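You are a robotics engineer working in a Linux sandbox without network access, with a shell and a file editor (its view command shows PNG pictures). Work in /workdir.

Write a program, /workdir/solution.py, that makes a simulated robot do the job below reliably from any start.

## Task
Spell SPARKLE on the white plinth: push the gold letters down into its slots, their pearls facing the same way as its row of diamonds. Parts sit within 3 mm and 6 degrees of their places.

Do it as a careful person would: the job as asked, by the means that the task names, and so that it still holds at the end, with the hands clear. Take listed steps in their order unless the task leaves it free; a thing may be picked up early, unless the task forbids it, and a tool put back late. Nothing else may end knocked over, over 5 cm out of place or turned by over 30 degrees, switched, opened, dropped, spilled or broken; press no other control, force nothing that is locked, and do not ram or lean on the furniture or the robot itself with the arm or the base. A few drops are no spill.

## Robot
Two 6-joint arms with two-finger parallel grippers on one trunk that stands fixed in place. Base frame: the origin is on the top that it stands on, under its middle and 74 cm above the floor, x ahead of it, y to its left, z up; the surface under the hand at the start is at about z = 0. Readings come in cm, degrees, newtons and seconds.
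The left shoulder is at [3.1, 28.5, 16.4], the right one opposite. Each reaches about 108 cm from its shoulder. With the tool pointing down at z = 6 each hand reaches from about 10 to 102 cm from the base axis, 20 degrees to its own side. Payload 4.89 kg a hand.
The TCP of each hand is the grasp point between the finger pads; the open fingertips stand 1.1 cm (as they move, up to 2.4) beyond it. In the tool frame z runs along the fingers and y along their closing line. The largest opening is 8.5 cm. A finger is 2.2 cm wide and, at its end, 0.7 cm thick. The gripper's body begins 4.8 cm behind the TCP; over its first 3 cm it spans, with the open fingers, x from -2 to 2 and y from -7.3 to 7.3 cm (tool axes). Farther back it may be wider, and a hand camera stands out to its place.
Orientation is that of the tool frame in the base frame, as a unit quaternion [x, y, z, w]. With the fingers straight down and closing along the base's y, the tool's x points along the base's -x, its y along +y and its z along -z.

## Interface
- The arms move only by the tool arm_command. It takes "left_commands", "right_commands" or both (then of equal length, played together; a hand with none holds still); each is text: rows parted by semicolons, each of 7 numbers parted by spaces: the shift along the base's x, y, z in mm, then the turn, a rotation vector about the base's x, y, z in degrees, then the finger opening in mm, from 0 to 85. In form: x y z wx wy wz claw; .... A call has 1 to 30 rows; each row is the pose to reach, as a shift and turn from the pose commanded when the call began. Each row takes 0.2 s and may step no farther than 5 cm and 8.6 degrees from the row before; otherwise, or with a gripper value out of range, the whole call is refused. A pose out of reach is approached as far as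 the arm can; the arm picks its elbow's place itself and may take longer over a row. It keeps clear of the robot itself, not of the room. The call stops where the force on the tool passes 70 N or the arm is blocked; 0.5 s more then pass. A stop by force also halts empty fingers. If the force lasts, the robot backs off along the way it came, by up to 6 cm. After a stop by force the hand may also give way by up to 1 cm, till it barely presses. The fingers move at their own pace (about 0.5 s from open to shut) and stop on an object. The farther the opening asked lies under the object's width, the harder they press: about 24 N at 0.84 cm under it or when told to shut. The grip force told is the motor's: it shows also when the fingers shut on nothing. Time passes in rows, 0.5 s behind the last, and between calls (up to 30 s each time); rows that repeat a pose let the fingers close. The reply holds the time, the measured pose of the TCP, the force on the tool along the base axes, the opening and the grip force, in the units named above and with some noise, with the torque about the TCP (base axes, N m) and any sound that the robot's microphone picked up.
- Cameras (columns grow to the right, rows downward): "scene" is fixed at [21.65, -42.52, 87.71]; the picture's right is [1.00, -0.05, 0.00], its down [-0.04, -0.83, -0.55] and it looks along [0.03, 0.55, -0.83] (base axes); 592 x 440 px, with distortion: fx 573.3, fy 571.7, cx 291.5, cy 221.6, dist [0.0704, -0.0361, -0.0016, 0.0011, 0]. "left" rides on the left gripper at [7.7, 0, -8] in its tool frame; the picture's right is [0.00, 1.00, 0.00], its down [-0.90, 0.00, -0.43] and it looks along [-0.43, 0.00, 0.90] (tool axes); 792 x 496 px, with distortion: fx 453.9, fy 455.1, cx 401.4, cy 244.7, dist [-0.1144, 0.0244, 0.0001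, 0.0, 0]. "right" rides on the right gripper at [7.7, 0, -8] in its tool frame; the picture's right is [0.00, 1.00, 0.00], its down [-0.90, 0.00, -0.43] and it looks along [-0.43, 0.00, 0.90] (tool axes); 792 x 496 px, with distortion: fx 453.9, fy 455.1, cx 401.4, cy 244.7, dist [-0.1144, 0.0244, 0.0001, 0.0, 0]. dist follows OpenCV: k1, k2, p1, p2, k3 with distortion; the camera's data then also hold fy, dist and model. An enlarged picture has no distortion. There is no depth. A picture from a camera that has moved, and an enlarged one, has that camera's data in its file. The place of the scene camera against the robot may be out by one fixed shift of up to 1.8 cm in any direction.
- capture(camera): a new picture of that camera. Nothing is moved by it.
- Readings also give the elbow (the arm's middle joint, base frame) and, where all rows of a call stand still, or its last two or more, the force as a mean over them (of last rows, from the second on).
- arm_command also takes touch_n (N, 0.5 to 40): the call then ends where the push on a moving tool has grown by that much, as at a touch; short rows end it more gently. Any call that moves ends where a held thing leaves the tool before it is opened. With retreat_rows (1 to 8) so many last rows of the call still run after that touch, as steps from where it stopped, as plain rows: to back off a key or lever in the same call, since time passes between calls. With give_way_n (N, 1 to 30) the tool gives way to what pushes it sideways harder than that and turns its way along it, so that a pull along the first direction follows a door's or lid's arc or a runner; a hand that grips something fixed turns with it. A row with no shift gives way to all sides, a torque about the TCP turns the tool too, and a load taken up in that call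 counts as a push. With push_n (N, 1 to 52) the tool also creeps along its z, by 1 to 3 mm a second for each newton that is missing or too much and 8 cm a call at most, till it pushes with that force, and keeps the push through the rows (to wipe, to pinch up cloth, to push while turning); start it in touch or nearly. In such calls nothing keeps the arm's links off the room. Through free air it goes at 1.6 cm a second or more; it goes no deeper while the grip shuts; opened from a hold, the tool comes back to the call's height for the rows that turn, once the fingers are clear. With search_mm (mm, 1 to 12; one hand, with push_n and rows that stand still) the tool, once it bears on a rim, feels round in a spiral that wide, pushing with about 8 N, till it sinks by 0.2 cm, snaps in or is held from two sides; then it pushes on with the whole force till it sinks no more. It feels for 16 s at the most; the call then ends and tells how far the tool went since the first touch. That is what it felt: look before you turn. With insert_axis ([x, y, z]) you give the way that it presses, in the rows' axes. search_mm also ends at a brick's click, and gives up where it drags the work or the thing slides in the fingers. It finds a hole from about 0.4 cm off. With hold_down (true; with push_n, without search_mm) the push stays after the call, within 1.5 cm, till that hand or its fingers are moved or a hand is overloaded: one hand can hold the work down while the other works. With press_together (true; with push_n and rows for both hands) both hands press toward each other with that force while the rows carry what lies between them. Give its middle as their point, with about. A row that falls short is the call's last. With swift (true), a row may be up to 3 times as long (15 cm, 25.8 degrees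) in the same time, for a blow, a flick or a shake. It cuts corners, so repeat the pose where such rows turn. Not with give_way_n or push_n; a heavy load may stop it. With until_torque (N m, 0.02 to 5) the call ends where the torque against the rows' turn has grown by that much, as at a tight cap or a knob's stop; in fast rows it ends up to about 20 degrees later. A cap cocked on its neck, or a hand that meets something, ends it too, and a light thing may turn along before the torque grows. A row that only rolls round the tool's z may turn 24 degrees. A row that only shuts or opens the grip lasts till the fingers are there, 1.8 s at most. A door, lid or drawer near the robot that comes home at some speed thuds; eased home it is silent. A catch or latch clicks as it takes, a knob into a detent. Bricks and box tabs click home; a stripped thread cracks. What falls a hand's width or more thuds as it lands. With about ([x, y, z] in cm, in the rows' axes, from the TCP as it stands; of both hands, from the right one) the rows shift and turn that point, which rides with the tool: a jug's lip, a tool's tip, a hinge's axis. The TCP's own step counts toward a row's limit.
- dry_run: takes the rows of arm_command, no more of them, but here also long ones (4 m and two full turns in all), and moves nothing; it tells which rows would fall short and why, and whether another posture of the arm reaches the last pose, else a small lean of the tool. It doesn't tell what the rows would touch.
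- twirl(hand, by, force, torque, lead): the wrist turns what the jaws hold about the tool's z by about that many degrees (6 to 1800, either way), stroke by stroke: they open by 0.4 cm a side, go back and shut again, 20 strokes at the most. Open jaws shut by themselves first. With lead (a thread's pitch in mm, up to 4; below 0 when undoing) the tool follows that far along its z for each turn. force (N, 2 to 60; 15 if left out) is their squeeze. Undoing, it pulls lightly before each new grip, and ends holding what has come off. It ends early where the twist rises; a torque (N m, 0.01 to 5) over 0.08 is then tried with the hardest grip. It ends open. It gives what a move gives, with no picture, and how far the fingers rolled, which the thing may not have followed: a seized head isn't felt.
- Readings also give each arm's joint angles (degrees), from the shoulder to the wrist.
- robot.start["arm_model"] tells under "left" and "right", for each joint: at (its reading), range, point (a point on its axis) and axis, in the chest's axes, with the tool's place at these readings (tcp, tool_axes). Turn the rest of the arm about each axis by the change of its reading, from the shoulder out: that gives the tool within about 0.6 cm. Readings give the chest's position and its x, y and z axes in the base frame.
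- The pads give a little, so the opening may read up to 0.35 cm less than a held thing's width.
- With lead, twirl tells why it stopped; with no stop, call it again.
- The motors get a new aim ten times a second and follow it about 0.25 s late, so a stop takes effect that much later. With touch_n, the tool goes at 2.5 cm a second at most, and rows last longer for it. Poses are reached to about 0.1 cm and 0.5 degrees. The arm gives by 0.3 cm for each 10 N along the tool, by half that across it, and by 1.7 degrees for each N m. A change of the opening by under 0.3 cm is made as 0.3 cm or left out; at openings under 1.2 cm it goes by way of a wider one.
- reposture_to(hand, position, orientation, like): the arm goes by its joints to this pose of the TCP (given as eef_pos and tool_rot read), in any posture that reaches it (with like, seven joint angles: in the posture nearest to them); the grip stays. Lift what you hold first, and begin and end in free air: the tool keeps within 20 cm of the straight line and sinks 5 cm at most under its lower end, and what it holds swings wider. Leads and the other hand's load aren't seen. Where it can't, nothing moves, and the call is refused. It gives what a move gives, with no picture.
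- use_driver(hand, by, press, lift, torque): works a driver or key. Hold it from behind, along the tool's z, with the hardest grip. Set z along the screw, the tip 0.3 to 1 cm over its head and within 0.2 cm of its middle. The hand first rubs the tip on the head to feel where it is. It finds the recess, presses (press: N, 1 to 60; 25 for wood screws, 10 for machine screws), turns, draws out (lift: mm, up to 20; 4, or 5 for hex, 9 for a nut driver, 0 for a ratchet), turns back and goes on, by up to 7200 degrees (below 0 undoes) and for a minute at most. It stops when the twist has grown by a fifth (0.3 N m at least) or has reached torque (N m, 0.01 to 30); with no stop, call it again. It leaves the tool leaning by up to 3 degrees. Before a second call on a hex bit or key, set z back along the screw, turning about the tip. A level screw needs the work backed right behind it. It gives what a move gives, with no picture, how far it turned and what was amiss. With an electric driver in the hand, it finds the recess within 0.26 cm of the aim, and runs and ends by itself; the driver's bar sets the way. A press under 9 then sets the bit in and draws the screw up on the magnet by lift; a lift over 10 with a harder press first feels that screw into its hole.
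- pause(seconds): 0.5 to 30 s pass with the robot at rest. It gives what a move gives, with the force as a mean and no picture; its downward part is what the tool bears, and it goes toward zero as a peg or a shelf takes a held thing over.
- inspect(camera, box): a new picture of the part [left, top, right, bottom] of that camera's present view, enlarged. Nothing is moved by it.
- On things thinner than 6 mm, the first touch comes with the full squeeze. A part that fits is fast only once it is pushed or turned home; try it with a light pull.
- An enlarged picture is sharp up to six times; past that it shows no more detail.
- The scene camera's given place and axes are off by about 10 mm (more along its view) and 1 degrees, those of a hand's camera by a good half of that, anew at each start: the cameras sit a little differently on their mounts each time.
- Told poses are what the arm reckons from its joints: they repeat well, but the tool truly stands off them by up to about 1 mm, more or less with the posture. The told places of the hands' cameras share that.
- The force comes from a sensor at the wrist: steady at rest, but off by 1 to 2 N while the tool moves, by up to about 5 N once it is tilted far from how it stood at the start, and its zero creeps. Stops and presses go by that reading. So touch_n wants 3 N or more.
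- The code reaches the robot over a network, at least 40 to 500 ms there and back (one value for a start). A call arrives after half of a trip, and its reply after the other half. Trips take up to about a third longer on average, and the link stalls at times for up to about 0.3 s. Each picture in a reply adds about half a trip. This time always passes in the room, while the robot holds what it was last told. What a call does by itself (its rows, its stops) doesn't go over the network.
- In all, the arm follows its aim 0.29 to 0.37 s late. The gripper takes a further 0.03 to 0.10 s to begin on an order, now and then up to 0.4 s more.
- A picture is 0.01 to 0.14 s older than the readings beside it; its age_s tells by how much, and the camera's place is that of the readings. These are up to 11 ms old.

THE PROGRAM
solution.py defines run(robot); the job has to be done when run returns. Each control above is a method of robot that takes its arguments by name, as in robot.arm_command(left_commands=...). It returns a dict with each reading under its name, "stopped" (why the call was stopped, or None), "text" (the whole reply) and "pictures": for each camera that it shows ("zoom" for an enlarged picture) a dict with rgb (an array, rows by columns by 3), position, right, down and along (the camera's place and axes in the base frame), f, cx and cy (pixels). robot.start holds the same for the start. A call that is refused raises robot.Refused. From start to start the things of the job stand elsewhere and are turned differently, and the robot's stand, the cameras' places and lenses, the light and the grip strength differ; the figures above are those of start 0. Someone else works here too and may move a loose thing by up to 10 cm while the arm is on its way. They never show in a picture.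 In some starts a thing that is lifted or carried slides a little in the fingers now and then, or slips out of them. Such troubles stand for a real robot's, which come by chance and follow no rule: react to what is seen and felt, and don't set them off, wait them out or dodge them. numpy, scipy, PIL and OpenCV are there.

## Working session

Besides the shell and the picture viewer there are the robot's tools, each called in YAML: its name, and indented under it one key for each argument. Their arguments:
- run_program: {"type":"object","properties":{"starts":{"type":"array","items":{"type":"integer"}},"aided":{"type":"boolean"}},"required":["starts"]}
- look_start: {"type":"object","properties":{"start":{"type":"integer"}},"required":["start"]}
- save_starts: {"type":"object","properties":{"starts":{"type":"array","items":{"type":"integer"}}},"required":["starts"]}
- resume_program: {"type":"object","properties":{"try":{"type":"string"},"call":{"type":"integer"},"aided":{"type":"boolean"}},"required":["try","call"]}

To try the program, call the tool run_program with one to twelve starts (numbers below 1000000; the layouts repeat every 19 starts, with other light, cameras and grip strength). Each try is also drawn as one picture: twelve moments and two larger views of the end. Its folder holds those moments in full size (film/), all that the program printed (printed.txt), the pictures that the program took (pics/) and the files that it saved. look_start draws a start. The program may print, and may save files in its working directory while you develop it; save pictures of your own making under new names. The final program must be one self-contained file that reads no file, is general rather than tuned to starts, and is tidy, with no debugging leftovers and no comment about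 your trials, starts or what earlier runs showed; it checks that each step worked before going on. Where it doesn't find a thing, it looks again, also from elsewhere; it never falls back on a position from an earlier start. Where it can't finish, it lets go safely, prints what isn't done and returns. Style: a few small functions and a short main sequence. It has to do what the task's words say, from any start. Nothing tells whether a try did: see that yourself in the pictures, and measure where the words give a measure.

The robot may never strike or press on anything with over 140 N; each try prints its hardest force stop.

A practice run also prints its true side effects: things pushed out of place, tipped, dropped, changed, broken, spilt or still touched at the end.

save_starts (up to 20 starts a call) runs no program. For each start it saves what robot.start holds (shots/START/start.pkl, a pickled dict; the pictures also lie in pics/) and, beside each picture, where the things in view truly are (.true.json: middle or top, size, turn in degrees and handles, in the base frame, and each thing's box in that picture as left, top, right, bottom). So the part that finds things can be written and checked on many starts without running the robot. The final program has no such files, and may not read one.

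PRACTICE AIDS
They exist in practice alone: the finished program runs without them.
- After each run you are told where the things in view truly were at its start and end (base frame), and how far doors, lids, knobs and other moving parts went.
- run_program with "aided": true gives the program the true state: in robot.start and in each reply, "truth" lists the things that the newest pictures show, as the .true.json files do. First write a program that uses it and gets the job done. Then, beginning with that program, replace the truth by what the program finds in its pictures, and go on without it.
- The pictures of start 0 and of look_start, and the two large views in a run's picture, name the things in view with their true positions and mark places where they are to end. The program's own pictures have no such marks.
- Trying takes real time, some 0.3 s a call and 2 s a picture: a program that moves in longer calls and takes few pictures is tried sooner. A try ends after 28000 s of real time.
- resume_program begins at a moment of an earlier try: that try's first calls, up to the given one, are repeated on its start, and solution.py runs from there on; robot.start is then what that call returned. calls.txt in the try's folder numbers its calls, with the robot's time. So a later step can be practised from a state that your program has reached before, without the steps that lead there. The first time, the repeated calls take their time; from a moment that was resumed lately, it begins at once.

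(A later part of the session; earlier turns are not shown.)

```bash
cd /workdir; cat src/d_move.py src/e_view.py
```

```text
# ---------------------------------------------------------------- the cell and moving in it

CLUTTER = 9.0  # nothing on the table is higher than this
PLAY = 1.4  # the fingers open this much wider than what they go round
BERTH = 1.5  # the extra room that an arm's links want from the other arm
FRONT_LIMIT, RIGHT_LIMIT, LEFT_LIMIT = 69, -54.5, 85  # the arms keep within these, short of the walls and the shelf
FIXED = {hand: np.vstack([POST, arm_balls(OTHER[hand], HOME[hand])[0][:4]]) for hand in HANDS}  # the post and the other foot
NOTHING = np.array([[0, 0, -99, 0]])


@dataclass
class Cell:
    """The robot and what it knows."""
    robot: object
    now: dict
    claw: dict = field(default_factory=lambda: dict.fromkeys(HANDS, 8.5))
    things: dict = field(default_factory=dict)  # name: pose in the base frame
    held: dict = field(default_factory=dict)  # hand: (letter, the tool's pose in the letter's frame)
    mount: dict = field(default_factory=dict)  # hand: the camera's true pose in its told one
    front_known: bool = False
    unsure: bool = True
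    setbacks: int = 0
    dice: np.random.Generator = field(default_factory=lambda: np.random.default_rng(0))

    def tool(self, hand):
        return pose(self.now[hand + "_eef_pos"], Rotation.from_quat(self.now[hand + "_tool_rot"]).as_matrix())

    def joints(self, hand):
        return np.delete(self.now[hand + "_joint angles"], 2)

    def opening(self, hand):
        return round(self.now[hand + "_opening"], 1)

    def free_hands(self):
        return [hand for hand in HANDS if hand not in self.held]

    def load(self, hand):
        """The pose of the letter in a hand."""
        return self.tool(hand) @ inverse(self.held[hand][1])

    def slot(self, letter):
        return self.things["plinth"] @ SEATS[letter]


def room_gap(balls, floor):
    x, y, z, radius = np.moveaxis(balls, -1, 0)
    return (np.min([z - floor, FRONT_LIMIT - x, y - RIGHT_LIMIT, LEFT_LIMIT - y], 0) - radius).min(-1)


def things_gap(things, balls):
    return np.min([thing_gap(name, frame, balls) for name, frame in things.items()], 0)


def gripper_balls(cell, hand):
    """The gripper as it is, with its load, in the tool frame."""
    load = [moved_balls(inverse(cell.held[hand][1]), LETTER_BALLS)] if hand in cell.held else []
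    return np.vstack(load + [hand_balls(round(cell.claw[hand], 1) or cell.opening(hand))])


def link_balls(hand, joints):
    return np.concatenate(arm_balls(hand, joints), -2)[..., 4:, :] + [0, 0, 0, BERTH]


def body_balls(cell, hand, joints=None):
    """All of an arm that moves, as the other arm has to keep clear of it."""
    joints = cell.joints(hand) if joints is None else joints
    gripper = moved_balls(skeleton(hand, joints)[-1], gripper_balls(cell, hand))
    return np.concatenate([link_balls(hand, joints), gripper], -2)


def clearance(hand, joints, gripper, floor=CLUTTER, others=NOTHING):
    """The least gap, in each posture, between an arm and the room, the robot and other balls."""
    foot, upper, fore, end = arm_balls(hand, joints)
    gripper = moved_balls(skeleton(hand, joints)[-1], gripper)
    front, links = np.concatenate([end, gripper], -2), np.concatenate([upper, fore, end], -2)
    return np.min([room_gap(gripper, floor), room_gap(links, max(floor, CLUTTER - 1)) - .5,
                   ball_gap(np.concatenate([links, gripper], -2), FIXED[hand]) - 1,
                   ball_gap(links, others) - 1 - BERTH, ball_gap(gripper, others) - 1,
                   ball_gap(front, np.concatenate([foot, upper], -2)) - 2,
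                   ball_gap(gripper[..., -5:, :], fore[..., 3:, :]) - 1], 0)


def effort(a, b):
    return length((b - a) * JOINT_COST)


def shuffled(cell, costs):
    """After setbacks, chance has a say, so that a choice that failed is not made again and again."""
    return costs + .08 * cell.setbacks * cell.dice.random(len(costs))


def find_route(cell, hand, goal, margin=2.0):
    """Postures from the present one to the goal with free straight joint moves between them."""
    start, gripper, others = cell.joints(hand), gripper_balls(cell, hand), body_balls(cell, OTHER[hand])
    ends = clearance(hand, np.array([start, goal]), gripper, others=others)

    def free(a, b):
        line = np.linspace(a, b, int(np.abs((b - a) * JOINT_COST).max() * 50) + 4)
        need = np.min([margin + 0 * line[:, 0], ends[0] - .2 + 4 * effort(start, line), ends[1] - .2 + 4 * effort(goal, line)], 0)
        return all((clearance(hand, line[k::4], gripper, others=others) > need[k::4]).all() for k in (1, 3, 0, 2))

    if not ends[1] > 0:
        return None
    if free(start, goal):
        return [start, goal]
    vias = start + cell.dice.uniform(-.1, 1.1, (500, 1)) * (goal - start)
    vias += cell.dice.normal(size=(500, 6)) * cell.dice.random((500, 1)) * [30, 30, 30, 40, 30, 30]
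    vias = np.clip(vias, JOINT_LOW, JOINT_HIGH)
    vias = vias[clearance(hand, vias, gripper, others=others) > margin + 1]
    trees = [[start]], [[goal]]
    for via in vias[np.argsort(effort(start, vias) + effort(vias, goal))][:80]:
        joined = []
        for tree in trees:
            nearest = tree[:1] + sorted(tree[1:], key=lambda path: effort(path[-1], via))[:1]
            joined.append(next((path + [via] for path in nearest if free(path[-1], via)), None))
            tree += filter(None, joined[-1:])
        if all(joined):
            return joined[0] + joined[1][-2::-1]
    return None


def play(cell, hand, poses, **options):
    """Move through tool poses; True if the last one was reached."""
    for first in range(0, len(poses), 26):
        part, origin = poses[first:first + 26], cell.tool(hand)
        rows = [(*(10 * (p[:3, 3] - origin[:3, 3])), *turn_between(origin, p), 10 * cell.claw[hand]) for p in part]
        text = "; ".join(" ".join(f"{value:.2f}" for value in row) for row in rows)
        cell.now = cell.robot.arm_command(**{hand + "_commands": text}, **options)
        stopped = cell.now["stopped"]
        if stopped and "left the tool" in stopped:
            cell.now = cell.robot.pause(seconds=1.5)
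        for holder in list(cell.held):
            if cell.opening(holder) < .5:
                cell.unsure = True
                raise Trouble(f"{cell.held.pop(holder)[0]} slipped out of the {holder} hand")
        if stopped or length(cell.tool(hand)[:3, 3] - part[-1][:3, 3]) > .6:
            return False
    return True


def follow(cell, hand, route, goal=None):
    if route is None:
        raise NoWay(f"the {hand} arm has no free way")
    poses = []
    for a, b in zip(route, route[1:]):
        line = skeleton(hand, np.linspace(a, b, 41))[-1]
        steps = [max(length(q[:3, 3] - p[:3, 3]) / 4.2, length(turn_between(p, q)) / 7.5) for p, q in zip(line, line[1:])]
        count = int(max(40 * max(steps), np.abs(b - a).max() / 9)) + 1
        shares = np.r_[.4, np.arange(1, count), count - .3, count] / count
        poses += list(skeleton(hand, a + shares[:, None] * (b - a))[-1])
    if not play(cell, hand, poses + [poses[-1] if goal is None else goal]):
        raise (Trouble if cell.now["stopped"] else NoWay)(f"the {hand} arm stopped on its way")


def make_way(cell, hand, needed, wanted):
    """Park an arm clear of the needed balls and, as far as it can be, of the wanted ones."""
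    body = body_balls(cell, hand, PARKING)
    costs = np.maximum(6 - ball_gap(body, needed), 0) + .15 * np.clip(6 - ball_gap(body, wanted), 0, 12)
    for joints in PARKING[np.argsort(shuffled(cell, costs + effort(cell.joints(hand), PARKING)))[:5]]:
        with suppress(NoWay):
            return follow(cell, hand, find_route(cell, hand, joints))


def travel(cell, hand, goal, then=(), sight=NOTHING, shoo=True):
    """Go to a tool pose through free air. The other arm leaves if it is in the way there, then or of the sight."""
    joints = joints_for(hand, np.array([goal, *then]))
    if np.isnan(joints).any():
        raise NoWay(f"the {hand} arm does not reach there")
    needed = np.vstack([*body_balls(cell, hand, joints), sight])
    if shoo:
        if ball_gap(needed, body_balls(cell, OTHER[hand])) > 2:
            with suppress(NoWay):
                return follow(cell, hand, find_route(cell, hand, joints[0]), goal)
        make_way(cell, OTHER[hand], needed, np.vstack(body_balls(cell, hand, np.linspace(cell.joints(hand), joints[0], 6))))
    follow(cell, hand, find_route(cell, hand, joints[0]), goal)


def slide(cell, hand, goal, step=1.5, **options):
    """Move the tool in a straight line; True if it got there."""
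    origin = cell.tool(hand)
    shift, twist = goal[:3, 3] - origin[:3, 3], turn_between(origin, goal)
    shares = np.linspace(0, 1, int(max(length(shift) / step, length(twist) / 4)) + 2)[1:, None]
    return play(cell, hand, pose(origin[:3, 3] + shares * shift, turn(shares * twist) @ origin[:3, :3]), **options)


def feel(cell, hand, goal, force=6):
    """Slide to a pose that should be reached without a touch."""
    if not slide(cell, hand, goal, .5, touch_n=force):
        cell.unsure = True
        raise Trouble(f"the {hand} hand met something")


def set_claw(cell, hand, opening):
    cell.claw[hand] = min(opening, 8.5)
    play(cell, hand, [cell.tool(hand)] * 3)


def backed(tools, distance=7):
    return tools @ pose(-distance * Z)


def raised(tools, gripper):
    """The poses straight above these at which the gripper's balls are clear of the clutter."""
    balls = moved_balls(tools, gripper)
    rise = np.maximum(CLUTTER + 1 - (balls[..., 2] - balls[..., 3]).min(-1), 0)
    return pose(rise[..., None] * Z) @ tools


def withdraw(cell, hand):
    """Bring a hand up out of the clutter. If it is to be empty, it first opens and backs away."""
    if hand not in cell.held:
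        if cell.claw[hand] == 0:
            set_claw(cell, hand, cell.opening(hand) + PLAY)
        slide(cell, hand, backed(cell.tool(hand)), 1)
    above = raised(cell.tool(hand), gripper_balls(cell, hand))
    if above[2, 3] > cell.tool(hand)[2, 3] + .3:
        slide(cell, hand, above)


# ---------------------------------------------------------------- looking

CAMERA = pose([7.7, 0, -7.97], [[0, -.9028, -.43], [1, 0, 0], [0, -.43, .9028]])


def disc(radius):
    return cv2.getStructuringElement(cv2.MORPH_ELLIPSE, (2 * int(radius) + 1,) * 2)


def sample(image, pixels, outside=0):
    """The image's values at pixel positions of any shape."""
    flat = pixels.reshape(-1, 2).astype(np.float32)
    rows = np.pad(flat, ((0, -len(flat) % 512 + 512), (0, 0))).reshape(-1, 512, 2)
    values = cv2.remap(image, rows, None, cv2.INTER_LINEAR, borderValue=outside)
    return values.reshape(-1, *image.shape[2:])[:len(flat)].reshape(pixels.shape[:-1] + image.shape[2:])


@dataclass
class View:
    """A picture, where its camera stood, the robot's balls at that time and how far its subject is."""
    hand: str
    rgb: np.ndarray
    lens: np.ndarray
    bend: np.ndarray
    told: np.ndarray
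    camera: np.ndarray
    robot: np.ndarray
    distance: float

    @property
    def eye(self):
        return self.camera[:3, 3]

    def scale(self, point):
        """Pixels to the cm at a point."""
        return self.lens[0, 0] / max((point - self.eye) @ self.camera[:3, 2], 1)

    def pixels(self, points):
        local = (points - self.eye) @ self.camera[:3, :3]
        flat = local[..., :2] / np.maximum(local[..., 2:], .5)
        square = np.minimum(dot(flat, flat), 2)[..., None]
        return flat * (1 + self.bend[0] * square + self.bend[1] * square**2) * self.lens.diagonal()[:2] + self.lens[:2, 2]

    @cached_property
    def smooth(self):
        return cv2.GaussianBlur(self.rgb.astype(np.float32), (0, 0), .7)

    @cached_property
    def light(self):
        return self.smooth.mean(-1)

    @cached_property
    def warmth(self):
        """How much yellower than the grey table each pixel is."""
        yellow = self.smooth[..., :2].mean(-1) - self.smooth[..., 2]
        ratio = (yellow / (self.light + 1))[(self.light > 50) & (self.free > 0)]
        grey = np.median(ratio[ratio < np.percentile(ratio, 20) + .1]) if ratio.size else 0
        return yellow - np.float32(grey) * self.light

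    @cached_property
    def tint(self):
        return self.warmth / (self.light + 40)

    @cached_property
    def gold(self):
        """From 0 to 1: whether a pixel shows gold, a narrow glaring strip or a pearl amid these."""
        scale = self.lens[0, 0] / self.distance
        ground = cv2.morphologyEx(self.light, cv2.MORPH_OPEN, np.ones((int(2.2 * scale) | 1,) * 2, np.uint8))
        glare = np.minimum(((self.light - ground) / (self.light + 20) - .1) / .1, (self.light - 170) / 30)
        metal = np.clip(np.maximum((self.tint - .17) / .12, glare), 0, 1)
        pearl = cv2.morphologyEx(metal, cv2.MORPH_CLOSE, disc(.4 * scale + 1)) * np.clip((self.tint - .035) / .03, 0, 1)
        return cv2.morphologyEx(np.maximum(metal, pearl), cv2.MORPH_CLOSE, disc(.12 * scale + 1))

    @cached_property
    def glare(self):
        return self.gold * np.clip((self.light - 220) / 25, 0, 1)

    @cached_property
    def free(self):
        """1 where the robot is not in the picture."""
        mask = np.ones(self.rgb.shape[:2], np.float32)
        for ball, (u, v) in zip(self.robot, self.pixels(self.robot[:, :3])):
            depth = (ball[:3] - self.eye) @ self.camera[:3, 2]
            if depth > ball[3]:
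                cv2.circle(mask, (int(u), int(v)), int(self.lens[0, 0] * ball[3] / depth) + 4, 0, -1)
        return mask

    def sees(self, points, boxes=()):
        """Whether points are in the picture and behind neither the robot nor one of the boxes."""
        rays = points - self.eye
        reach, way = length(rays)[:, None], unit(rays)
        centres = self.robot[:, :3] - self.eye
        along = way @ centres.T
        hit = (dot(centres, centres) - along**2 < (self.robot[:, 3] + .15)**2) & (along > 0) & (along < reach + .3)
        seen = ~hit.any(1) & (sample(np.ones_like(self.light[6:-6, 6:-6]), self.pixels(points) - 6) > .99)
        return seen & ~hidden(self.eye, points, boxes)


def hidden(eye, points, boxes):
    behind = np.zeros(len(points), bool)
    for centre, half in boxes:
        origin, ray = place(inverse(centre), [eye]), (points - eye) @ centre[:3, :3] + 1e-9
        a, b = (-half - origin) / ray, (half - origin) / ray
        enters, leaves = np.minimum(a, b).max(1), np.maximum(a, b).min(1)
        behind |= (enters < np.minimum(leaves, 1)) & (leaves > 0)
    return behind


def take_view(cell, hand, target):
    picture = cell.robot.capture(camera=hand)["pictures"][hand]
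    lens = np.array([[picture["f"], 0, picture["cx"]], [0, picture["fy"], picture["cy"]], [0, 0, 1]])
    axes = Rotation.from_matrix(np.array([picture[axis] for axis in ("right", "down", "along")]).T)
    told = pose(picture["position"], axes.as_matrix())
    balls = [moved_balls(cell.tool(h), hand_balls(cell.opening(h))[:-5 if h == hand else None]) for h in HANDS]
    balls += [part for h in HANDS for part in arm_balls(h, cell.joints(h))]
    return View(hand, picture["rgb"], lens, np.array(picture["dist"]), told,
                told @ cell.mount.get(hand, np.eye(4)), np.vstack(balls + [POST]), length(told[:3, 3] - target))


def bearing(heading, elevation):
    heading, elevation = np.broadcast_arrays(np.radians(heading), np.radians(elevation))
    return np.stack([np.cos(heading) * np.cos(elevation), np.sin(heading) * np.cos(elevation), np.sin(elevation)], -1)


SIDES = np.vstack([bearing(np.arange(0, 360, step), elevation)
                   for elevation, step in ((88, 360), (75, 45), (60, 30), (45, 20), (30, 20), (18, 20))])


def sight_line(eyes, target):
    """Balls that fill the way from cameras to a target, but for its last part."""
    return np.linspace(np.insert(eyes, 3, 1, axis=-1), np.r_[target, 3.5], 10, axis=-2)[..., :-2, :]


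def viewpoints(cell, hand, target, distance, dislike, roll, others):
    """Costs and tool poses that show the target well, clear of other balls; dislike rates the SIDES to look from."""
    costs = dislike(SIDES)
    sides, costs = SIDES[costs < 3], costs[costs < 3]
    right = unit(np.cross(Z, sides))
    level = np.stack([right, np.cross(-sides, right), -sides], -1)
    ranges = distance * np.array([1, 1.25, 1.6])
    cameras = pose(target + ranges[:, None, None, None] * sides[:, None], level[:, None] @ turn(np.arange(0, 360, 30)[:, None] * Z))
    costs = costs[:, None] + np.array([0, .35, .9])[:, None, None] - cameras[..., :3, 0] @ roll
    eyes, tools = cameras.reshape(-1, 4, 4)[:, :3, 3], cameras.reshape(-1, 4, 4) @ inverse(CAMERA)
    joints = joints_for(hand, tools)
    costs = shuffled(cell, costs.ravel()) + .3 * effort(cell.joints(hand), joints)
    found = []
    for some in np.array_split(np.argsort(costs)[:min(1200, np.isfinite(costs).sum())], 20):
        if len(some) and len(found) < 4:
            sight, (foot, upper) = sight_line(eyes[some], target), arm_balls(hand, joints[some])[:2]
            good = clearance(hand, joints[some], gripper_balls(cell, hand), others=others) > 2
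            good &= ball_gap(sight, np.concatenate([foot[:, 1:], upper], 1)) > 0
            good &= ball_gap(sight, np.vstack([FIXED[hand], others[others[:, 3] > 2]])) > 0
            found += [(costs[k], hand, tools[k]) for k in some[good]]
    return found[:4]


def look(cell, hands, target, distance, dislike, roll=0 * X, shoo=True):
    """Point the best placed of the hands' cameras at the target and take a picture; None if none gets there."""
    cell.claw.update(dict.fromkeys(hands, 8.5))
    options = []
    for hand in hands:
        body = body_balls(cell, OTHER[hand])
        others = NOTHING if shoo else np.vstack([body, body - [0, 0, 8, 0]])
        options += viewpoints(cell, hand, target, distance, dislike, roll, others)
    for _, hand, tool in sorted(options, key=lambda option: option[0]):
        with suppress(NoWay):
            travel(cell, hand, tool, sight=sight_line((tool @ CAMERA)[:3, 3], target), shoo=shoo)
            return take_view(cell, hand, target)
    return None


def towards(side):
    return lambda sides: np.arccos(np.clip(sides @ unit(side), -1, 1)) * 2
```

```bash
cd /workdir; cat src/f_fit.py src/g_find.py
```

```text
# ---------------------------------------------------------------- fitting shapes to pictures

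FREE, ON_TABLE = (3, 3, 3, 30, 30, 30), (3, 3, 1e-4, 1e-4, 1e-4, 30)
Fit = namedtuple("Fit", "frame share matched")  # a pose, and the share and number of edge points found there


def silhouette(view, letter, frame):
    mask = np.zeros(view.rgb.shape[:2], np.uint8)
    hulls = letter_hulls(letter)
    corners = np.round(16 * view.pixels(place(frame, np.vstack(hulls)))).astype(np.int32)
    for piece in np.split(corners, np.cumsum([len(hull) for hull in hulls])[:-1]):
        cv2.fillConvexPoly(mask, cv2.convexHull(piece), 1, shift=4)
    return mask


def visible_edges(view, name, frame, boxes):
    """The points of a thing's edges that stand out in a view, and their two normals."""
    local = letter_edges(name) if name in STROKES else block_edges(name.split()[0])
    points, first, second = place(frame, local[:, 0]), local[:, 1] @ frame[:3, :3].T, local[:, 2] @ frame[:3, :3].T
    keep = dot(first, view.eye - points) * dot(second, view.eye - points) < 0
    if name == "plinth":
        keep[:] = True
    elif name not in STROKES:
        points, keep[:] = points - SIZES["stand"][2] * Z * ~keep[:, None], True
    keep[keep] = view.sees(points[keep], boxes)
    return points[keep], first[keep], second[keep]


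def edge_response(view, name, line):
    """How much each place on short lines across the edges looks like the thing's edge."""
    def fall(image, span):
        values = sample(image, line)
        return ndimage.gaussian_filter1d(-values, span, axis=1, order=1, mode="nearest") * 5 * span

    if name not in STROKES:
        return fall(view.light, 1.5) * (1 if name == "plinth" else -1) / 60
    change = np.maximum(fall(view.warmth, 1.5), 0) + .5 * np.abs(fall(view.light, 1.5))
    return np.minimum(change / 30, 2) * np.clip(np.max([fall(view.gold, 4), fall(view.tint, 4) / .3, fall(view.glare, 3)], 0), 0, 1)


def find_edges(view, name, frame, reach, boxes=()):
    """Edge points, how their image moves across the edge as they shift, how far off it is, and trust."""
    points, first, second = visible_edges(view, name, frame, boxes)
    centre = view.pixels(points)
    slope = np.stack([view.pixels(points + .01 * axis) - centre for axis in (X, Y, Z)], -1) / .01
    across = unit(dot(slope, np.cross(first, second)[:, None]))[:, ::-1] * [1, -1]
    outward = first + second if name in STROKES else first
    across *= np.sign(dot(across, dot(slope, outward[:, None])))[:, None]
    if name in STROKES:
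        keep = sample(silhouette(view, name, frame), centre + 2 * across) == 0
        points, centre, slope, across = points[keep], centre[keep], slope[keep], across[keep]
    reach = max(reach * view.scale(frame[:3, 3]), 2.5)
    offsets = np.arange(-reach - 3, reach + 3, .5)
    line = centre[:, None] + offsets[:, None] * across[:, None]
    response = edge_response(view, name, line) * np.exp(-.7 * (offsets / reach)**2) * (np.abs(offsets) <= reach)
    best = response.argmax(1)[:, None] if len(points) else np.zeros((0, 1), int)
    near = np.clip(response - .7 * np.take_along_axis(response, best, 1), 0, None)
    near *= np.abs(np.arange(len(offsets)) - best) <= 4
    trust = np.clip(np.take_along_axis(response, best, 1)[:, 0] / .5, 0, 1)
    lit = (trust > .3) | (sample(view.light, line).max(1) > 70)
    found = points, dot(np.swapaxes(slope, 1, 2), across[:, None]), near @ offsets / (near.sum(1) + 1e-9), trust
    return [part[lit] for part in found]


def robust_step(rows, misses, trust, spread):
    """The step that best explains the misses, outliers apart; spread is its prior's size."""
    step, scale = np.zeros(len(spread)), 1.5 * np.median(np.abs(misses[trust > .3]).tolist() + [1]) + .5
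    for _ in range(6):
        weight = trust / (1 + ((misses - rows @ step) / scale)**2)
        step = np.linalg.solve(rows.T @ (rows * weight[:, None]) + np.diag(8 / np.square(spread)), rows.T @ (misses * weight))
        scale = max(.7 * scale, .7)
    return step


def motion_rows(points, gradient, pivot):
    return np.c_[gradient, np.radians(np.cross(points - pivot, gradient))]


def moved_about(frame, step, pivot):
    return pose(pivot) @ nudge(step) @ pose(-pivot) @ frame


def all_but(things, *names):
    return {name: frame for name, frame in things.items() if name not in names}


def boxes_but(things, *names):
    return [box_of(name, frame) for name, frame in all_but(things, *names).items()]


def fit(views, name, frame, reaches, spread=FREE, boxes=(), axes=np.eye(3), riders=()):
    """Move a thing's pose onto its edges, and those of the letters that ride in it, in the views.

    Each reach is how far edges are looked for in one round. The spread tells how freely the
    thing may shift along and turn about the axes. The boxes are what may hide it."""
    axes = np.kron(np.eye(2), axes)
    for reach in reaches:
        parts, pivot = {name: frame} | {letter: frame @ SEATS[letter] for letter in riders}, box_of(name, frame)[0][:3, 3]
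        found = [find_edges(view, part, at, reach, [*boxes, *boxes_but(parts, part)]) for view in views for part, at in parts.items()]
        points, gradient, misses, trust = map(np.concatenate, zip(*found))
        rows = np.c_[motion_rows(points, gradient, pivot) @ axes, np.ones(len(points))]
        step = robust_step(rows, misses, trust, np.r_[spread, .5])
        frame = moved_about(frame, axes @ step[:6], pivot)
    matched = trust @ (np.abs(misses - rows @ step) < .7 + .05 * length(gradient))
    return Fit(frame, matched / (len(trust) + 8), matched)


# ---------------------------------------------------------------- finding the plinth and the stands

GRAIN = .4
TABLE = np.stack(np.meshgrid(np.arange(-3, 66, GRAIN), np.arange(-50, 83, GRAIN), [0.], indexing="ij"), -1)[:, :, 0]
STANDS = ("stand 1", "stand 2", "stand 3")
DIAMOND_PITCH = 1.5


def plan_view(views, kind):
    """Over the table, at the height of a block's top: above 0 where it is as bright or dark as that top."""
    total, count = np.zeros((2,) + TABLE.shape[:2], np.float32)
    for view in views:
        pixels = view.pixels(TABLE + SIZES[kind][2] * Z)
        seen, light = sample(view.free, pixels) > .99, np.log(sample(view.light, pixels) + 10)
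        if seen.any():
            contrast = np.clip(light - np.median(light[seen]), -.9, .6)
            total += seen * (contrast - .15 if kind == "plinth" else -contrast - .3)
            count += seen
    return total / np.maximum(count, 1)


def match_block(plan, kind):
    """How well a block's top matches a plan view at best, and at which pose."""
    long, wide, high = np.array(SIZES[kind]) / [2, 2, 1]
    grid = np.stack(np.meshgrid(*[np.arange(-52, 53) * GRAIN] * 2, [0.], indexing="ij"), -1)[:, :, 0]
    best = -np.inf, None
    for yaw in range(0, 180, 3):
        x, y, _ = np.moveaxis(np.abs(grid @ turn(yaw * Z)), -1, 0)
        beyond = np.maximum(x - long, y - wide)
        inner, ring = beyond < 0, (beyond > 0) & (beyond < 1.6)
        pattern = inner / inner.sum() - ring / ring.sum()
        if kind == "plinth":
            slots = (y < .5) & (np.abs(x[..., None] - SLOTS).min(-1) < 1.1)
            pattern += .3 * (inner / inner.sum() - slots / slots.sum())
        score = cv2.filter2D(plan, -1, pattern.astype(np.float32), borderType=cv2.BORDER_CONSTANT)
        at = np.unravel_index(score.argmax(), score.shape)
        if score[at] > best[0]:
            best = score[at], pose(TABLE[at] + high * Z, turn(yaw * Z))
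    return best


def find_stands(cell, views):
    plan, stands = plan_view(views, "stand"), {}
    for name in STANDS:
        score, frame = match_block(plan, "stand")
        frame, share, _ = fit(views, name, frame, (1, .6, .3), ON_TABLE, boxes_but(cell.things, *STANDS))
        plan[length(TABLE - frame[:3, 3]) < 11] = -.3
        if score + share > .8:
            stands[name] = frame
    cell.things = all_but(cell.things, *STANDS) | stands


def seated(cell):
    """The letters that are known to stand in their slots."""
    misses = {name: mismatch(cell.things[name], cell.slot(name)) for name in WORD if name in cell.things}
    return [name for name, (distance, angle) in misses.items() if distance < .3 and angle < 6]


def move_plinth(cell, frame):
    """Note a new pose of the plinth, with the letters in it. Its front stays the side that it was."""
    yaw = heading(frame)
    if "plinth" in cell.things and frame[:3, 0] @ cell.things["plinth"][:3, 0] < 0:
        yaw += 180
    letters = seated(cell)
    cell.things["plinth"] = pose([*frame[:2, 3], SIZES["plinth"][2]], turn(yaw * Z))
    cell.things.update({letter: cell.slot(letter) for letter in letters})


def fit_plinth(cell, view, start, spread=ON_TABLE):
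    """The plinth's pose in a view, near the given one; None unless its edges, its ends too, are there."""
    riders = seated(cell)
    boxes = boxes_but(cell.things, "plinth", *riders) + [box_of(cell.held[hand][0], cell.load(hand)) for hand in cell.held]
    frame, share, _ = fit([view], "plinth", start, (1, .6, .3, .15, .1), spread, boxes, riders=riders)
    points, _, misses, trust = find_edges(view, "plinth", frame, .3, boxes + [box_of(name, frame @ SEATS[name]) for name in riders])
    ends = (trust * (np.abs(misses) < 2))[np.abs(place(inverse(frame), points)[:, 0]) > 17.9]
    return frame if share > .55 and ends.sum() > .35 * (len(ends) - 3) else None


def spot_plinth(cell, view, spread=ON_TABLE):
    """The plinth's pose, wherever it is in a view, or None."""
    known, matched = cell.things["plinth"], match_block(plan_view([view], "plinth"), "plinth")[1]
    if matched[:3, 0] @ known[:3, 0] < 0:
        matched = matched @ ABOUT_FACE
    starts = [known] + [matched @ pose(shift * X) for shift in (0, -5, 5, -10, 10)]
    return next((frame for start in starts if (frame := fit_plinth(cell, view, start, spread)) is not None), None)


def relocate_plinth(cell):
    for side in (Z, Z + .6 * X, Z - .6 * Y, Z + .6 * Y):
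        view = look(cell, cell.free_hands(), cell.things["plinth"][:3, 3], 40, towards(side))
        frame = spot_plinth(cell, view) if view else None
        if frame is not None:
            return move_plinth(cell, frame)
    raise Trouble("the plinth was not found")


def solve_mount(views, frames):
    """The camera's true place on its hand, the plinth's pose and the pixels that stay unexplained."""
    found = [find_edges(view, "plinth", frame, .1) for view, frame in zip(views, frames)]
    x, y, _ = np.mean([frame[:3, 3] for frame in frames], 0)
    mount, plinth = np.eye(4), pose([x, y, SIZES["plinth"][2]], turn(heading(frames[0]) * Z))
    for _ in range(5):
        rows, misses = [], []
        for view, frame, (points, gradient, miss, _) in zip(views, frames, found):
            camera = view.told @ mount
            now = place(plinth @ inverse(frame), points)
            local, slope = place(inverse(camera), now), gradient @ view.camera[:3, :3]
            local *= place(inverse(view.camera), points)[:, 2:] / local[:, 2:]
            misses.append(miss - dot(slope, local - place(inverse(view.camera), points)))
            rows.append(np.c_[motion_rows(now, slope @ camera[:3, :3].T, plinth[:3, 3]),
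                              -motion_rows(local, slope, 0), np.ones(len(now))])
        rows, misses, trust = np.vstack(rows), np.concatenate(misses), np.concatenate([f[3] for f in found])
        step = robust_step(rows, misses, trust, np.r_[ON_TABLE, 2, 2, 2, 2, 2, 2, .5])
        plinth, mount = moved_about(plinth, step, plinth[:3, 3]), mount @ nudge(step[6:])
    return mount, plinth, np.percentile(np.abs(misses - rows @ step)[trust > .5], 90)


def calibrate(cell, hand):
    """Learn how a camera sits on its hand from four views in which the plinth stood still."""
    views, frames = [], []
    for along, side, roll, distance in 3 * [(-10, Z, X, 24), (8, Z - .8 * Y, -X, 34), (10, Z, Y, 24), (-8, Z + .8 * Y, X, 34)]:
        plinth = cell.things["plinth"]
        view = look(cell, [hand], place(plinth, [along * X])[0], distance, towards(plinth[:3, :3] @ side),
                    plinth[:3, :3] @ roll * (.4 if plinth[0, 0] > 0 else -.4))
        frame = spot_plinth(cell, view, FREE) if view else None
        if frame is None:
            continue
        views, frames = views[-3:] + [view], frames[-3:] + [frame]
        move_plinth(cell, frame)
        if len(views) == 4:
            mount, plinth, miss = solve_mount(views, frames)
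            if miss < 1.5:
                cell.mount[hand] = mount
                move_plinth(cell, plinth)
                return
    raise Trouble(f"the {hand} camera found no steady plinth")


def diamond_evidence(view, plinth, side, boxes):
    """Above 0 if this long side of the plinth is silvery and repeats at the diamonds' pitch, below 0 if it is plain."""
    x, z = np.meshgrid(np.arange(-16.5, 16.5, .05), np.arange(-2.35, -.6, .05))
    points = place(plinth, np.stack([x, 0 * x + side * SIZES["plinth"][1] / 2, z], -1))
    seen = view.sees(points[::11].reshape(-1, 3), boxes).reshape(-1, x.shape[1]).all(0)
    if seen.sum() * .05 < 4 * DIAMOND_PITCH:
        return 0
    light, warmth = sample(view.light, view.pixels(points)) + 10, sample(view.warmth, view.pixels(points))
    ripple = np.clip(np.log(light / ndimage.gaussian_filter1d(light, 6)), -.08, .08) * ndimage.minimum_filter1d(seen, 30)

    def power(waves):
        return (np.abs(ripple @ np.exp(2j * np.pi * np.outer(x[0], waves) / DIAMOND_PITCH))**2).mean(1) + 1e-9

    rhythm = np.median(np.log(power([1, 2, 3, 4]) / power([1.3, 1.5, 1.7, 2.3, 2.5, 2.7, 3.3, 3.5, 3.7]))) - 1.7
    return rhythm + np.clip(1 - 25 * np.median((warmth / light)[:, seen]), -1.5, 1.5)


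def find_front(cell):
    """Turn the plinth's frame so that its diamonds face the way of a letter's pearls."""
    evidence = 0
    for count, (along, side) in enumerate(product((0, -9, 9, 0), (-1, 1))):
        plinth = cell.things["plinth"]
        view = look(cell, cell.free_hands(), place(plinth, [(along, 3.5 * side, -1.4)])[0], 24,
                    towards(side * plinth[:3, 1] + .8 * Z))
        plinth = spot_plinth(cell, view) if view else None
        if plinth is not None:
            move_plinth(cell, plinth)
            evidence -= side * diamond_evidence(view, plinth, side, boxes_but(cell.things, "plinth"))
        if count and abs(evidence) > 2.5:
            cell.things["plinth"] = cell.things["plinth"] @ (ABOUT_FACE if evidence < 0 else np.eye(4))
            cell.front_known = True
            return
    raise Trouble("the diamonds were not seen")
```

```bash
cd /workdir; cat src/h_letters.py src/i_grips.py
```

```text
# ---------------------------------------------------------------- finding the letters

ATTITUDES = Rotation.random(3000, random_state=0).as_matrix()


def blocks(things):
    return [box_of(name, frame) for name, frame in things.items() if name not in STROKES]


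def gold_at(views, points, things):
    """How surely each point is gold in all the views that show it."""
    total, count = np.zeros((2, len(points)))
    for view in views:
        pixels = view.pixels(points)
        seen = (sample(view.free, pixels) > .99) & ~hidden(view.eye, points, blocks(things))
        total, count = total + seen * sample(view.gold, pixels), count + seen
    return np.where(count > 1, 1 - (count - total) / np.sqrt(count + 1e-9), 0)


def unexplained(points, things, margin):
    """Whether points lie clear of all known letters."""
    gaps = [letter_gap(name, place(inverse(frame), points)) for name, frame in things.items() if name in STROKES]
    return np.min(gaps + [np.full(len(points), np.inf)], 0) > margin


def fresh_gold(views, points, things):
    """Whether points lie clear of the known letters and show as gold beside them in two views or more."""
    count = 0
    for view in views:
        known = sum((silhouette(view, name, things[name]) for name in things.keys() & STROKES.keys()), 0 * view.free)
        count += sample(view.gold * (cv2.dilate(known, disc(3)) == 0), view.pixels(points)) > .5
    return (count > 1) & unexplained(points, things, 1.3)


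def settle(core, rotations, centres, pull):
    """One step of many poses of a set of points, each point drawn by the pull where it is."""
    arms = core @ np.swapaxes(rotations, 1, 2)
    pulls = pull(arms + centres[:, None])
    torque = np.cross(core, pulls @ rotations).sum(1)
    twist = torque @ inverse(dot(core, core).sum() * np.eye(3) - core.T @ core)
    return rotations @ turn(np.degrees(1.6 * twist)), centres + 1.6 * pulls.mean(1), dot(pulls, pulls).mean(1)


def guess_letters(views, spot, things):
    """Letters and poses that fill the gold round a spot, best first."""
    step = .25
    grid = np.stack(np.meshgrid(*[np.arange(-28, 29) * step] * 3, indexing="ij"), -1) + spot
    points = grid.reshape(-1, 3)
    solid = ((gold_at(views, points, things) > .6) & (points[:, 2] > 0)).reshape(grid.shape[:3])
    body = grid[solid & (length(grid - spot) < 6)]
    body = body[unexplained(body, things, .6)]
    if len(body) < 100:
        return []
    depth = step * (ndimage.distance_transform_edt(~solid) - ndimage.distance_transform_edt(solid)) + .45
    slope = unit(np.stack(np.gradient(ndimage.gaussian_filter(depth, 1)), -1))
    pulls = (-np.clip(depth, 0, 1.5)[..., None] * slope).reshape(-1, 3)

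    def pull(at):
        return pulls[np.clip(((at - points[0]) / step + .5).astype(int), 0, 56) @ [57 * 57, 57, 1]]

    body = body[np.linspace(0, len(body) - 1, 120).astype(int)]
    near = cdist(body, body) < np.linspace(3, 7, 6).repeat(20).reshape(6, 20).T.reshape(-1, 1)
    seeds, guesses = near @ body / near.sum(1)[:, None], []
    for letter in STROKES:
        middle = letter_core(letter).mean(0)
        rotations, centres = ATTITUDES, np.resize(seeds, (len(ATTITUDES), 3))
        for rounds, keep in ((4, 500), (8, 60), (20, 60)):
            for _ in range(rounds):
                rotations, centres, strain = settle(letter_core(letter) - middle, rotations, centres, pull)
            cover = np.exp(-2 * letter_gap(letter, (body - centres[:, None]) @ rotations + middle)).mean(1)
            scores = cover * np.exp(-6 * strain)
            best = np.argsort(-scores)[:keep]
            rotations, centres, scores = rotations[best], centres[best], scores[best]
        for k, frame in enumerate(pose(centres, rotations) @ pose(-middle)):
            if k == 0 or (dot(rotations[:k], rotations[k]).sum(1) < 2.9).all():
                guesses.append((scores[k], letter, frame))
    return sorted(guesses, key=lambda guess: -guess[0])


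def pearl_evidence(views, letter, frame, boxes):
    """Above 0 if the views show pearls on the letter's front and none on its back."""
    evidence = 0
    for view in views:
        facing = unit(view.eye - frame[:3, 3]) @ frame[:3, 1]
        lines = [upright(spaced(a, b, .07), .55 * np.sign(facing)) for a, b in segments(letter)]
        points = place(frame, np.vstack([line[line[:, 2] > .8] for line in lines]))
        light, seen = np.log(sample(view.light, view.pixels(points)) + 10), view.sees(points, boxes)
        if abs(facing) > .3 and seen.sum() > 30:
            ripple = np.median(np.abs(ndimage.gaussian_filter1d(light, 1) - ndimage.gaussian_filter1d(light, 4))[seen])
            evidence -= facing * np.clip(np.log(ripple / .013 + 1e-9), -1.5, 1.5)
    return evidence


def rate(views, letter, frame, things):
    """Fit a letter; gives a score from its edges and from the gold that it explains, the share of edges and the pose."""
    boxes = boxes_but(things)
    frame, share, _ = fit(views, letter, frame, (.5, .3, .15, .1), FREE, boxes)
    area = 0
    for view in views:
        mask = silhouette(view, letter, frame) * view.free
        for name in things.keys() & STROKES.keys():
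            mask[silhouette(view, name, things[name]) > 0] = 0
        area += (mask * (2 * view.gold - 1)).sum() / view.scale(frame[:3, 3])**2 / len(views)
    return share + area / 25 + .05 * np.tanh(pearl_evidence(views, letter, frame, boxes)), share, letter, frame


def laid_flat(frame):
    """The nearest pose in which a letter lies on its face or its back on the table."""
    back = np.copysign(1, frame[2, 1]) * Z
    up = unit(np.cross(frame[:3, 0], back) + frame[:3, 2] * (X + Y))
    return pose([*place(frame, [2.4 * Z])[0, :2], .68], np.array([np.cross(back, up), back, up]).T) @ pose(-2.4 * Z)


def recognise(views, spot, things):
    """The likeliest letter at a spot, its pose and whether the views leave no doubt; None if there is none."""
    guesses = [guess[1:] for guess in guess_letters(views, spot, things)[:6]]
    guesses += [(letter, laid_flat(frame)) for letter, frame in guesses if abs(frame[2, 1]) > .6]
    rated = [rate(views, letter, frame, things) for letter, frame in guesses]
    if not rated:
        return None
    frame = max(rated, key=lambda item: item[0])[3]
    rated += [rate(views, letter, start, things) for letter in STROKES for start in (frame, frame @ ABOUT_FACE)]
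    rated.sort(key=lambda item: -item[0])
    score, share, letter, frame = rated[0]
    rival = next(item[0] for item in rated if item[2] != letter or letter in WORD and mismatch(item[3], frame)[1] > 30)
    alone = unexplained(place(frame, letter_core(letter)), all_but(things, letter), .2)
    return (letter, frame, share > .75 and score > rival + .05) if alone.mean() > .7 else None


def examine(cell, spot, views):
    """Take close views of a spot, adding to those at hand, until its letter is known; False if that fails."""
    normal = 0 * Y
    for _ in range(7):
        around = spot + 3.5 * np.vstack([np.eye(3), -X, -Y])
        near = [view for view in views if length(view.eye - spot) < 43 and view.sees(around).sum() > 3][-4:]
        if len(near) > 2:
            found = recognise(near, spot, cell.things)
            if found is None:
                return False
            letter, frame, sure = found
            if sure:
                cell.things[letter] = frame
                return True
            normal = frame[:3, 1]
        taken = np.reshape([unit(view.eye - spot) for view in near], (-1, 3))

        def dislike(sides):
            height = np.abs(sides[:, 2] - (.75 if near else 1))
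            return 3 * height + 3 * np.maximum(sides @ taken.T - .6, 0).sum(1) - 2 * np.abs(sides @ normal)

        views += filter(None, [look(cell, cell.free_hands(), spot, 25, dislike)])
    return False


def find_letters(cell, views):
    """Forget the letters that the views do not show, and examine the gold that no letter explains."""
    for letter in cell.things.keys() & STROKES.keys():
        if (gold_at(views, place(cell.things[letter], letter_core(letter)), cell.things) > .3).mean() < .6:
            del cell.things[letter]
    points = np.vstack([TABLE[16:-10, 12:-12].reshape(-1, 3) + z * Z for z in np.arange(.7, 8, 1.4)])
    points, close_views = points[gold_at(views, points, cell.things) > .5], []
    for _ in range(14):
        rest = points[fresh_gold(views, points, cell.things)][:4000]
        crowds = cdist(rest, rest) < 3
        if crowds.sum(1).max(initial=0) < 10 or cell.things.keys() | {held[0] for held in cell.held.values()} >= STROKES.keys():
            break
        spot = rest[crowds[crowds.sum(1).argmax()]].mean(0)
        if not examine(cell, spot, close_views):
            points = points[length(points - spot) > 4]


def survey(cell):
    """Look over the whole table and note where everything is."""
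    first = cell.dice.uniform(0, 180) if cell.mount else 0
    views = [look(cell, cell.free_hands(), np.array([32, y, 0]), 48, towards(bearing(azimuth, 72)))
             for k, y in enumerate((-20, 0, 22, 44, 62)) for azimuth in (first + 180 * k, first + 180 * (k + 1))]
    views = list(filter(None, views))
    move_plinth(cell, match_block(plan_view(views, "plinth"), "plinth")[1])
    if len(cell.mount) == len(HANDS):
        relocate_plinth(cell)
    for hand in HANDS:
        if hand not in cell.mount:
            calibrate(cell, hand)
    for view in views:
        view.camera = view.told @ cell.mount[view.hand]
    find_stands(cell, views)
    if not cell.front_known:
        find_front(cell)
    find_letters(cell, views)
    cell.unsure = False


# ---------------------------------------------------------------- choosing grips
# A grip is the tool's pose in the letter's frame, with the width between the pads.

HANDOVER_COST, EASY = 1.0, 2.3
OPEN_TABLE = np.array([42, 15, 0])
LEANS = [(0, 1.1, 0), (0, .5, .12), (20, .7, .2), (35, .3, .3), (50, 0, .45)]  # lean, place of the pads' corner, cost


def face_grips(letter):
    """Grips on a letter's front and back, from any side, each with its width and a cost."""
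    strokes, tip = upright(np.vstack([spaced(a, b, .3) for a, b in segments(letter)])), fingertip(1.2)
    bar = upright(spaced(np.array([-2.2, .2]), np.array([2.2, .2]), .3))
    for angle, x, z in product(range(0, 360, 15), np.arange(-2.1, 2.2, .7), np.arange(.5, 5.6, .7)):
        grip = pose((x, -.1, z), turn(angle * Y)) @ pose(-tip * Z)
        points, foot = place(inverse(grip), strokes)[:, ::2], place(inverse(grip), bar)[:, ::2]
        held = points[(np.abs(points - [0, tip - 1.8]) < [.95, 1.65]).all(1)]
        if len(held) > 6 and min(points[:, 1].min() - .5, foot[:, 1].min() - 1.4) > -4.2:
            on_bar = (np.abs(foot - [0, tip - 1.9]) < [1.5, 2.3]).all(1).any()
            middle = held.mean(0)
            cost = .9 / np.sqrt(len(held)) + .2 / length(held.std(0)) + .15 * abs(middle[0]) + .05 * abs(middle[1] - 1)
            yield grip, 1.2 + .15 * on_bar, cost + .2 * on_bar - .3


def edge_grips(letter):
    """Grips on two opposite edges of a letter, from its front or its back."""
    rim = np.vstack([border(outline, .25) for outline, _ in prisms(letter)])
    points, normals = upright(rim[letter_gap(letter, upright(rim[:, 0] + .2 * rim[:, 1])) > .12]).swapaxes(0, 1)
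    flat = ((normals @ normals.T > .999) & (cdist(points, points) < .7)).sum(1) > 2
    apart = points[:, None] - points
    square = np.minimum(dot(unit(apart), normals[:, None]), -dot(unit(apart), normals))
    for i, j in np.argwhere((square > .985) & (length(apart) > .8) & (length(apart) < 7.25)):
        width, across, middle = length(apart[i, j]), unit(apart[i, j]), (points[i] + points[j]) / 2
        cost = 0 if abs(width - 4.4) < .02 and middle[2] < .5 else .15 if flat[i] and flat[j] else .45
        cost += 12 * (1 - square[i, j]) + .03 * length(middle - 2.5 * Z) + .3 * (width > 6.5)
        for side, depth, (lean, aside, extra) in product((Y, -Y), (.45, .25), LEANS):
            corner = pose(middle, np.array([np.cross(across, side), across, side]).T) @ pose((aside, 0, depth), turn(-lean * Y))
            grip = corner @ pose((-1.1, 0, -fingertip(width)))
            if thing_gap(letter, np.eye(4), hands_at(grip, [width + .15, width + PLAY])).min() > 0:
                yield grip, width, cost + extra + .45 - depth


@cache
def grips_of(letter):
    """Arrays of grips, widths and costs: the best of each group of like grips, both ways round."""
    best = {}
    for grip, width, cost in sorted([*face_grips(letter), *edge_grips(letter)], key=lambda item: item[2]):
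        group = np.r_[grip[:3, 3] * [.8, 5, .8], 8 * grip[:3, 2], 2 * np.abs(grip[:3, 1]), width]
        best.setdefault(tuple(np.round(group)), (grip, width, cost))
    grips, widths, costs = map(np.array, zip(*best.values()))
    return np.concatenate([grips, grips @ ABOUT_FACE]), np.tile(widths, 2), np.tile(costs, 2)


def on_faces(grips):
    return np.abs(grips[..., 1, 1]) > .9


def lifted(frame, tools, gripper):
    """Tool poses raised until both the gripper and its letter, now at that frame, are clear of the clutter."""
    rise = CLUTTER + 1 - (place(frame, LETTER_BALLS[:, :3])[:, 2] - LETTER_BALLS[:, 3]).min()
    return raised(pose(rise * Z) @ tools, gripper)


def reach_costs(cell, hand, letter, frame, grips, widths):
    """How awkward it is to take a letter from a pose, or to leave it there, with each grip."""
    costs, tools = np.full(len(grips), np.inf), frame @ grips
    some = np.flatnonzero((tools[:, 2, 2] < -.3) & np.isfinite(joints_for(hand, tools)[:, 0]))
    if not len(some):
        return costs
    tools, wide, shut = tools[some], hands_at(np.eye(4), widths[some] + PLAY), hands_at(np.eye(4), widths[some])
    others = {name: at for name, at in cell.things.items() if name != letter and length(at[:3, 3] - frame[:3, 3]) < 40}
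    empty = np.array([tools, backed(tools, 2), backed(tools, 4.5), backed(tools), raised(backed(tools), wide)])
    loaded = np.array([tools, pose(3 * Z) @ tools, lifted(frame, tools, shut)])
    gap = np.minimum(things_gap(others | {letter: frame}, moved_balls(empty, wide)).min(0),
                     things_gap(others, moved_balls(loaded, shut)).min(0))
    joints = joints_for(hand, np.concatenate([empty[[4, 3, 0]], loaded[1:]]))
    keep = (gap > .1) & (room_gap(moved_balls(tools, shut), 0) > .12) & (np.abs(np.diff(joints, axis=0)).max((0, 2)) < 45)
    some, gap, joints, wide = some[keep], gap[keep], joints[:, keep], wide[keep]
    if len(some):
        room = np.min([clearance(hand, posture, wide, floor) for posture, floor in zip(joints, (CLUTTER, -9, -9, -9, CLUTTER - 1))], 0)
        limits = np.minimum(joints - JOINT_LOW, JOINT_HIGH - joints).min((0, 2))
        penalty = 1.5 * np.maximum(.55 - gap, 0) + np.maximum(.8 - room, 0) + np.maximum(.3 - limits / 40, 0)
        costs[some] = np.where(room > 0, penalty + .4 * (1 + tools[keep, 2, 2]) + .05 * effort(HOME[hand], joints[0]), np.inf)
    return costs


def insert_costs(cell, hand, letter, grips, widths):
    costs, some = np.full(len(grips), np.inf), on_faces(grips) & (grips[:, 2, 2] < -.65)
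    costs[some] = reach_costs(cell, hand, letter, cell.slot(letter), grips[some], widths[some]) + 1 + grips[some, 2, 2]
    return costs


def onward_costs(cell, hand, letter, grips, widths):
    """The cost of getting from each of a hand's grips into the slot, by way of the other hand if need be."""
    theirs, their_widths, costs = grips_of(letter)
    costs = costs + insert_costs(cell, OTHER[hand], letter, theirs, their_widths) + HANDOVER_COST
    best = np.minimum(insert_costs(cell, hand, letter, grips, widths), 3.5 * HANDOVER_COST)
    mine = hands_at(grips, widths + PLAY / 2)
    for k in np.argsort(costs)[:50]:
        some = best > costs[k]
        if some.any():
            gap = ball_gap(mine[some], hands_at(theirs[k], [their_widths[k] + PLAY / 2])[0])
            best[some] = np.minimum(best[some], np.where(gap > .6, costs[k] + .4 * np.maximum(1.3 - gap, 0), np.inf))
    return best


def plan_pick(cell, letter):
    """The cost, the hand, the grip and its width for the best way to pick up a letter."""
    frame, (grips, widths, costs) = cell.things[letter], grips_of(letter)
    rising = [moved_balls(pose(rise * Z) @ frame, np.insert(letter_core(letter), 3, .3, axis=1)) for rise in (.8, 1.6, 3, 5)]
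    covered = things_gap(all_but(cell.things, letter), np.vstack(rising)) < 0
    plans = [(np.inf, None, None, None)]
    for hand in HANDS:
        total = shuffled(cell, costs + reach_costs(cell, hand, letter, frame, grips, widths)) + 2 * covered
        some = np.argsort(total)[:min(200, np.isfinite(total).sum())]
        if len(some):
            total = total[some] + onward_costs(cell, hand, letter, grips[some], widths[some])
            plans.append((total.min(), hand, grips[some[total.argmin()]], widths[some[total.argmin()]]))
    return min(plans, key=lambda plan: plan[0])


def plan_shove(cell, hand, letter):
    """The cost, the hand and its first and last pose for the best way to push a letter into the open."""
    frame, fingers, others = cell.things[letter], hand_balls(PLAY), all_but(cell.things, letter)
    body, tools = place(frame, letter_core(letter)), pose(0 * X, np.tile(ATTITUDES[ATTITUDES[:, 2, 2] < -.5], (40, 1, 1)))
    middle, ways = body.mean(0), bearing(cell.dice.uniform(0, 360, len(tools)), 0)
    tools[:, :3, 3] = middle + ways * ((ways @ (body - middle).T).min(1)[:, None] - 2.6) - fingertip(PLAY) * tools[:, :3, 2]
    tools[:, 2, 3] += body[:, 2].min() - .3 - room_gap(moved_balls(tools, fingers), 0)
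    pushes = ways * cell.dice.uniform(5, 10, (len(ways), 1))
    shifts = pose(np.linspace(0 * pushes, pushes, 5))
    ends = backed(shifts[-1] @ tools)
    paths = np.array([raised(tools, fingers), pose(3 * Z) @ tools, *(shifts @ tools), ends, raised(ends, fingers)])
    joints = joints_for(hand, paths)
    costs = shuffled(cell, length(middle + pushes - OPEN_TABLE) + 2 * np.abs(dot(ways, tools[:, :3, 1])))
    for k in np.argsort(costs):
        if np.abs(np.diff(joints[:, k], axis=0)).max() < 45:
            balls = moved_balls(paths[:, k], fingers)
            swept = np.vstack([*balls, *moved_balls(shifts[1:, k], np.insert(body, 3, .3, axis=1))])
            if (things_gap(others, swept) > .3 and thing_gap(letter, frame, balls[:3]).min() > .3
                    and clearance(hand, joints[:, k], fingers, -9).min() > 0):
                return costs[k], hand, paths[2, k], paths[6, k]
    return np.inf, hand, None, None


def find_meeting(cell, giver, grip, width):
    """A pose of the held letter at which the other hand can take it with this grip, or None."""
    taker, hold = OTHER[giver], cell.held[giver][1]
    frames = pose(cell.dice.uniform((30, -10, 17), (52, 35, 27), (4 * len(ATTITUDES), 3)), np.tile(ATTITUDES, (4, 1, 1)))
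    mine = joints_for(giver, frames @ np.array([hold, backed(hold)])[:, None])
    theirs = joints_for(taker, frames @ np.array([grip, backed(grip)])[:, None])
    costs = .3 * effort(cell.joints(giver), mine).mean(0) + .3 * effort(HOME[taker], theirs).mean(0) + .03 * frames[:, 2, 3]
    costs += 2 * np.maximum(frames[:, 2] @ hold[:, 2], frames[:, 2] @ grip[:, 2])
    some = np.argsort(costs)[:min(150, np.isfinite(costs).sum())]
    for k in some:
        if np.abs(np.diff(mine[:, k], axis=0)).max() < 30 and np.abs(np.diff(theirs[:, k], axis=0)).max() < 30:
            gaps = [clearance(giver, mine[:, k], gripper_balls(cell, giver), others=link_balls(taker, theirs[0, k])),
                    clearance(taker, theirs[:, k], hand_balls(round(width + PLAY, 1)), others=link_balls(giver, mine[0, k]))]
            if np.min(gaps) > 1.5:
                return frames[k]
    return None


def plan_handover(cell, giver):
    """The other hand's grip on the held letter, its width, and where the letter is to be for that."""
    (letter, hold), opening = cell.held[giver], cell.opening(giver)
    grips, widths, costs = (part[on_faces(grips_of(letter)[0])] for part in grips_of(letter))
    mine = np.vstack([*hands_at(hold, [opening]), *hands_at(np.array([backed(hold, back) for back in (0, 2, 4)]), [opening + PLAY] * 3)])
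    gap = np.min([ball_gap(hands_at(backed(grips, back), widths + play), mine)
                  for back, play in ((0, 0), (0, PLAY), (2, PLAY), (4, PLAY))], 0)
    grips, widths, costs, gap = (part[gap > .3] for part in (grips, widths, costs, gap))
    if len(grips):
        costs = costs + onward_costs(cell, OTHER[giver], letter, grips, widths) + .6 * np.maximum(1 - gap, 0)
    for k in np.argsort(shuffled(cell, costs))[:12]:
        frame = find_meeting(cell, giver, grips[k], widths[k])
        if frame is not None:
            return grips[k], widths[k], frame
    raise Trouble(f"the hands cannot pass {letter}")
```

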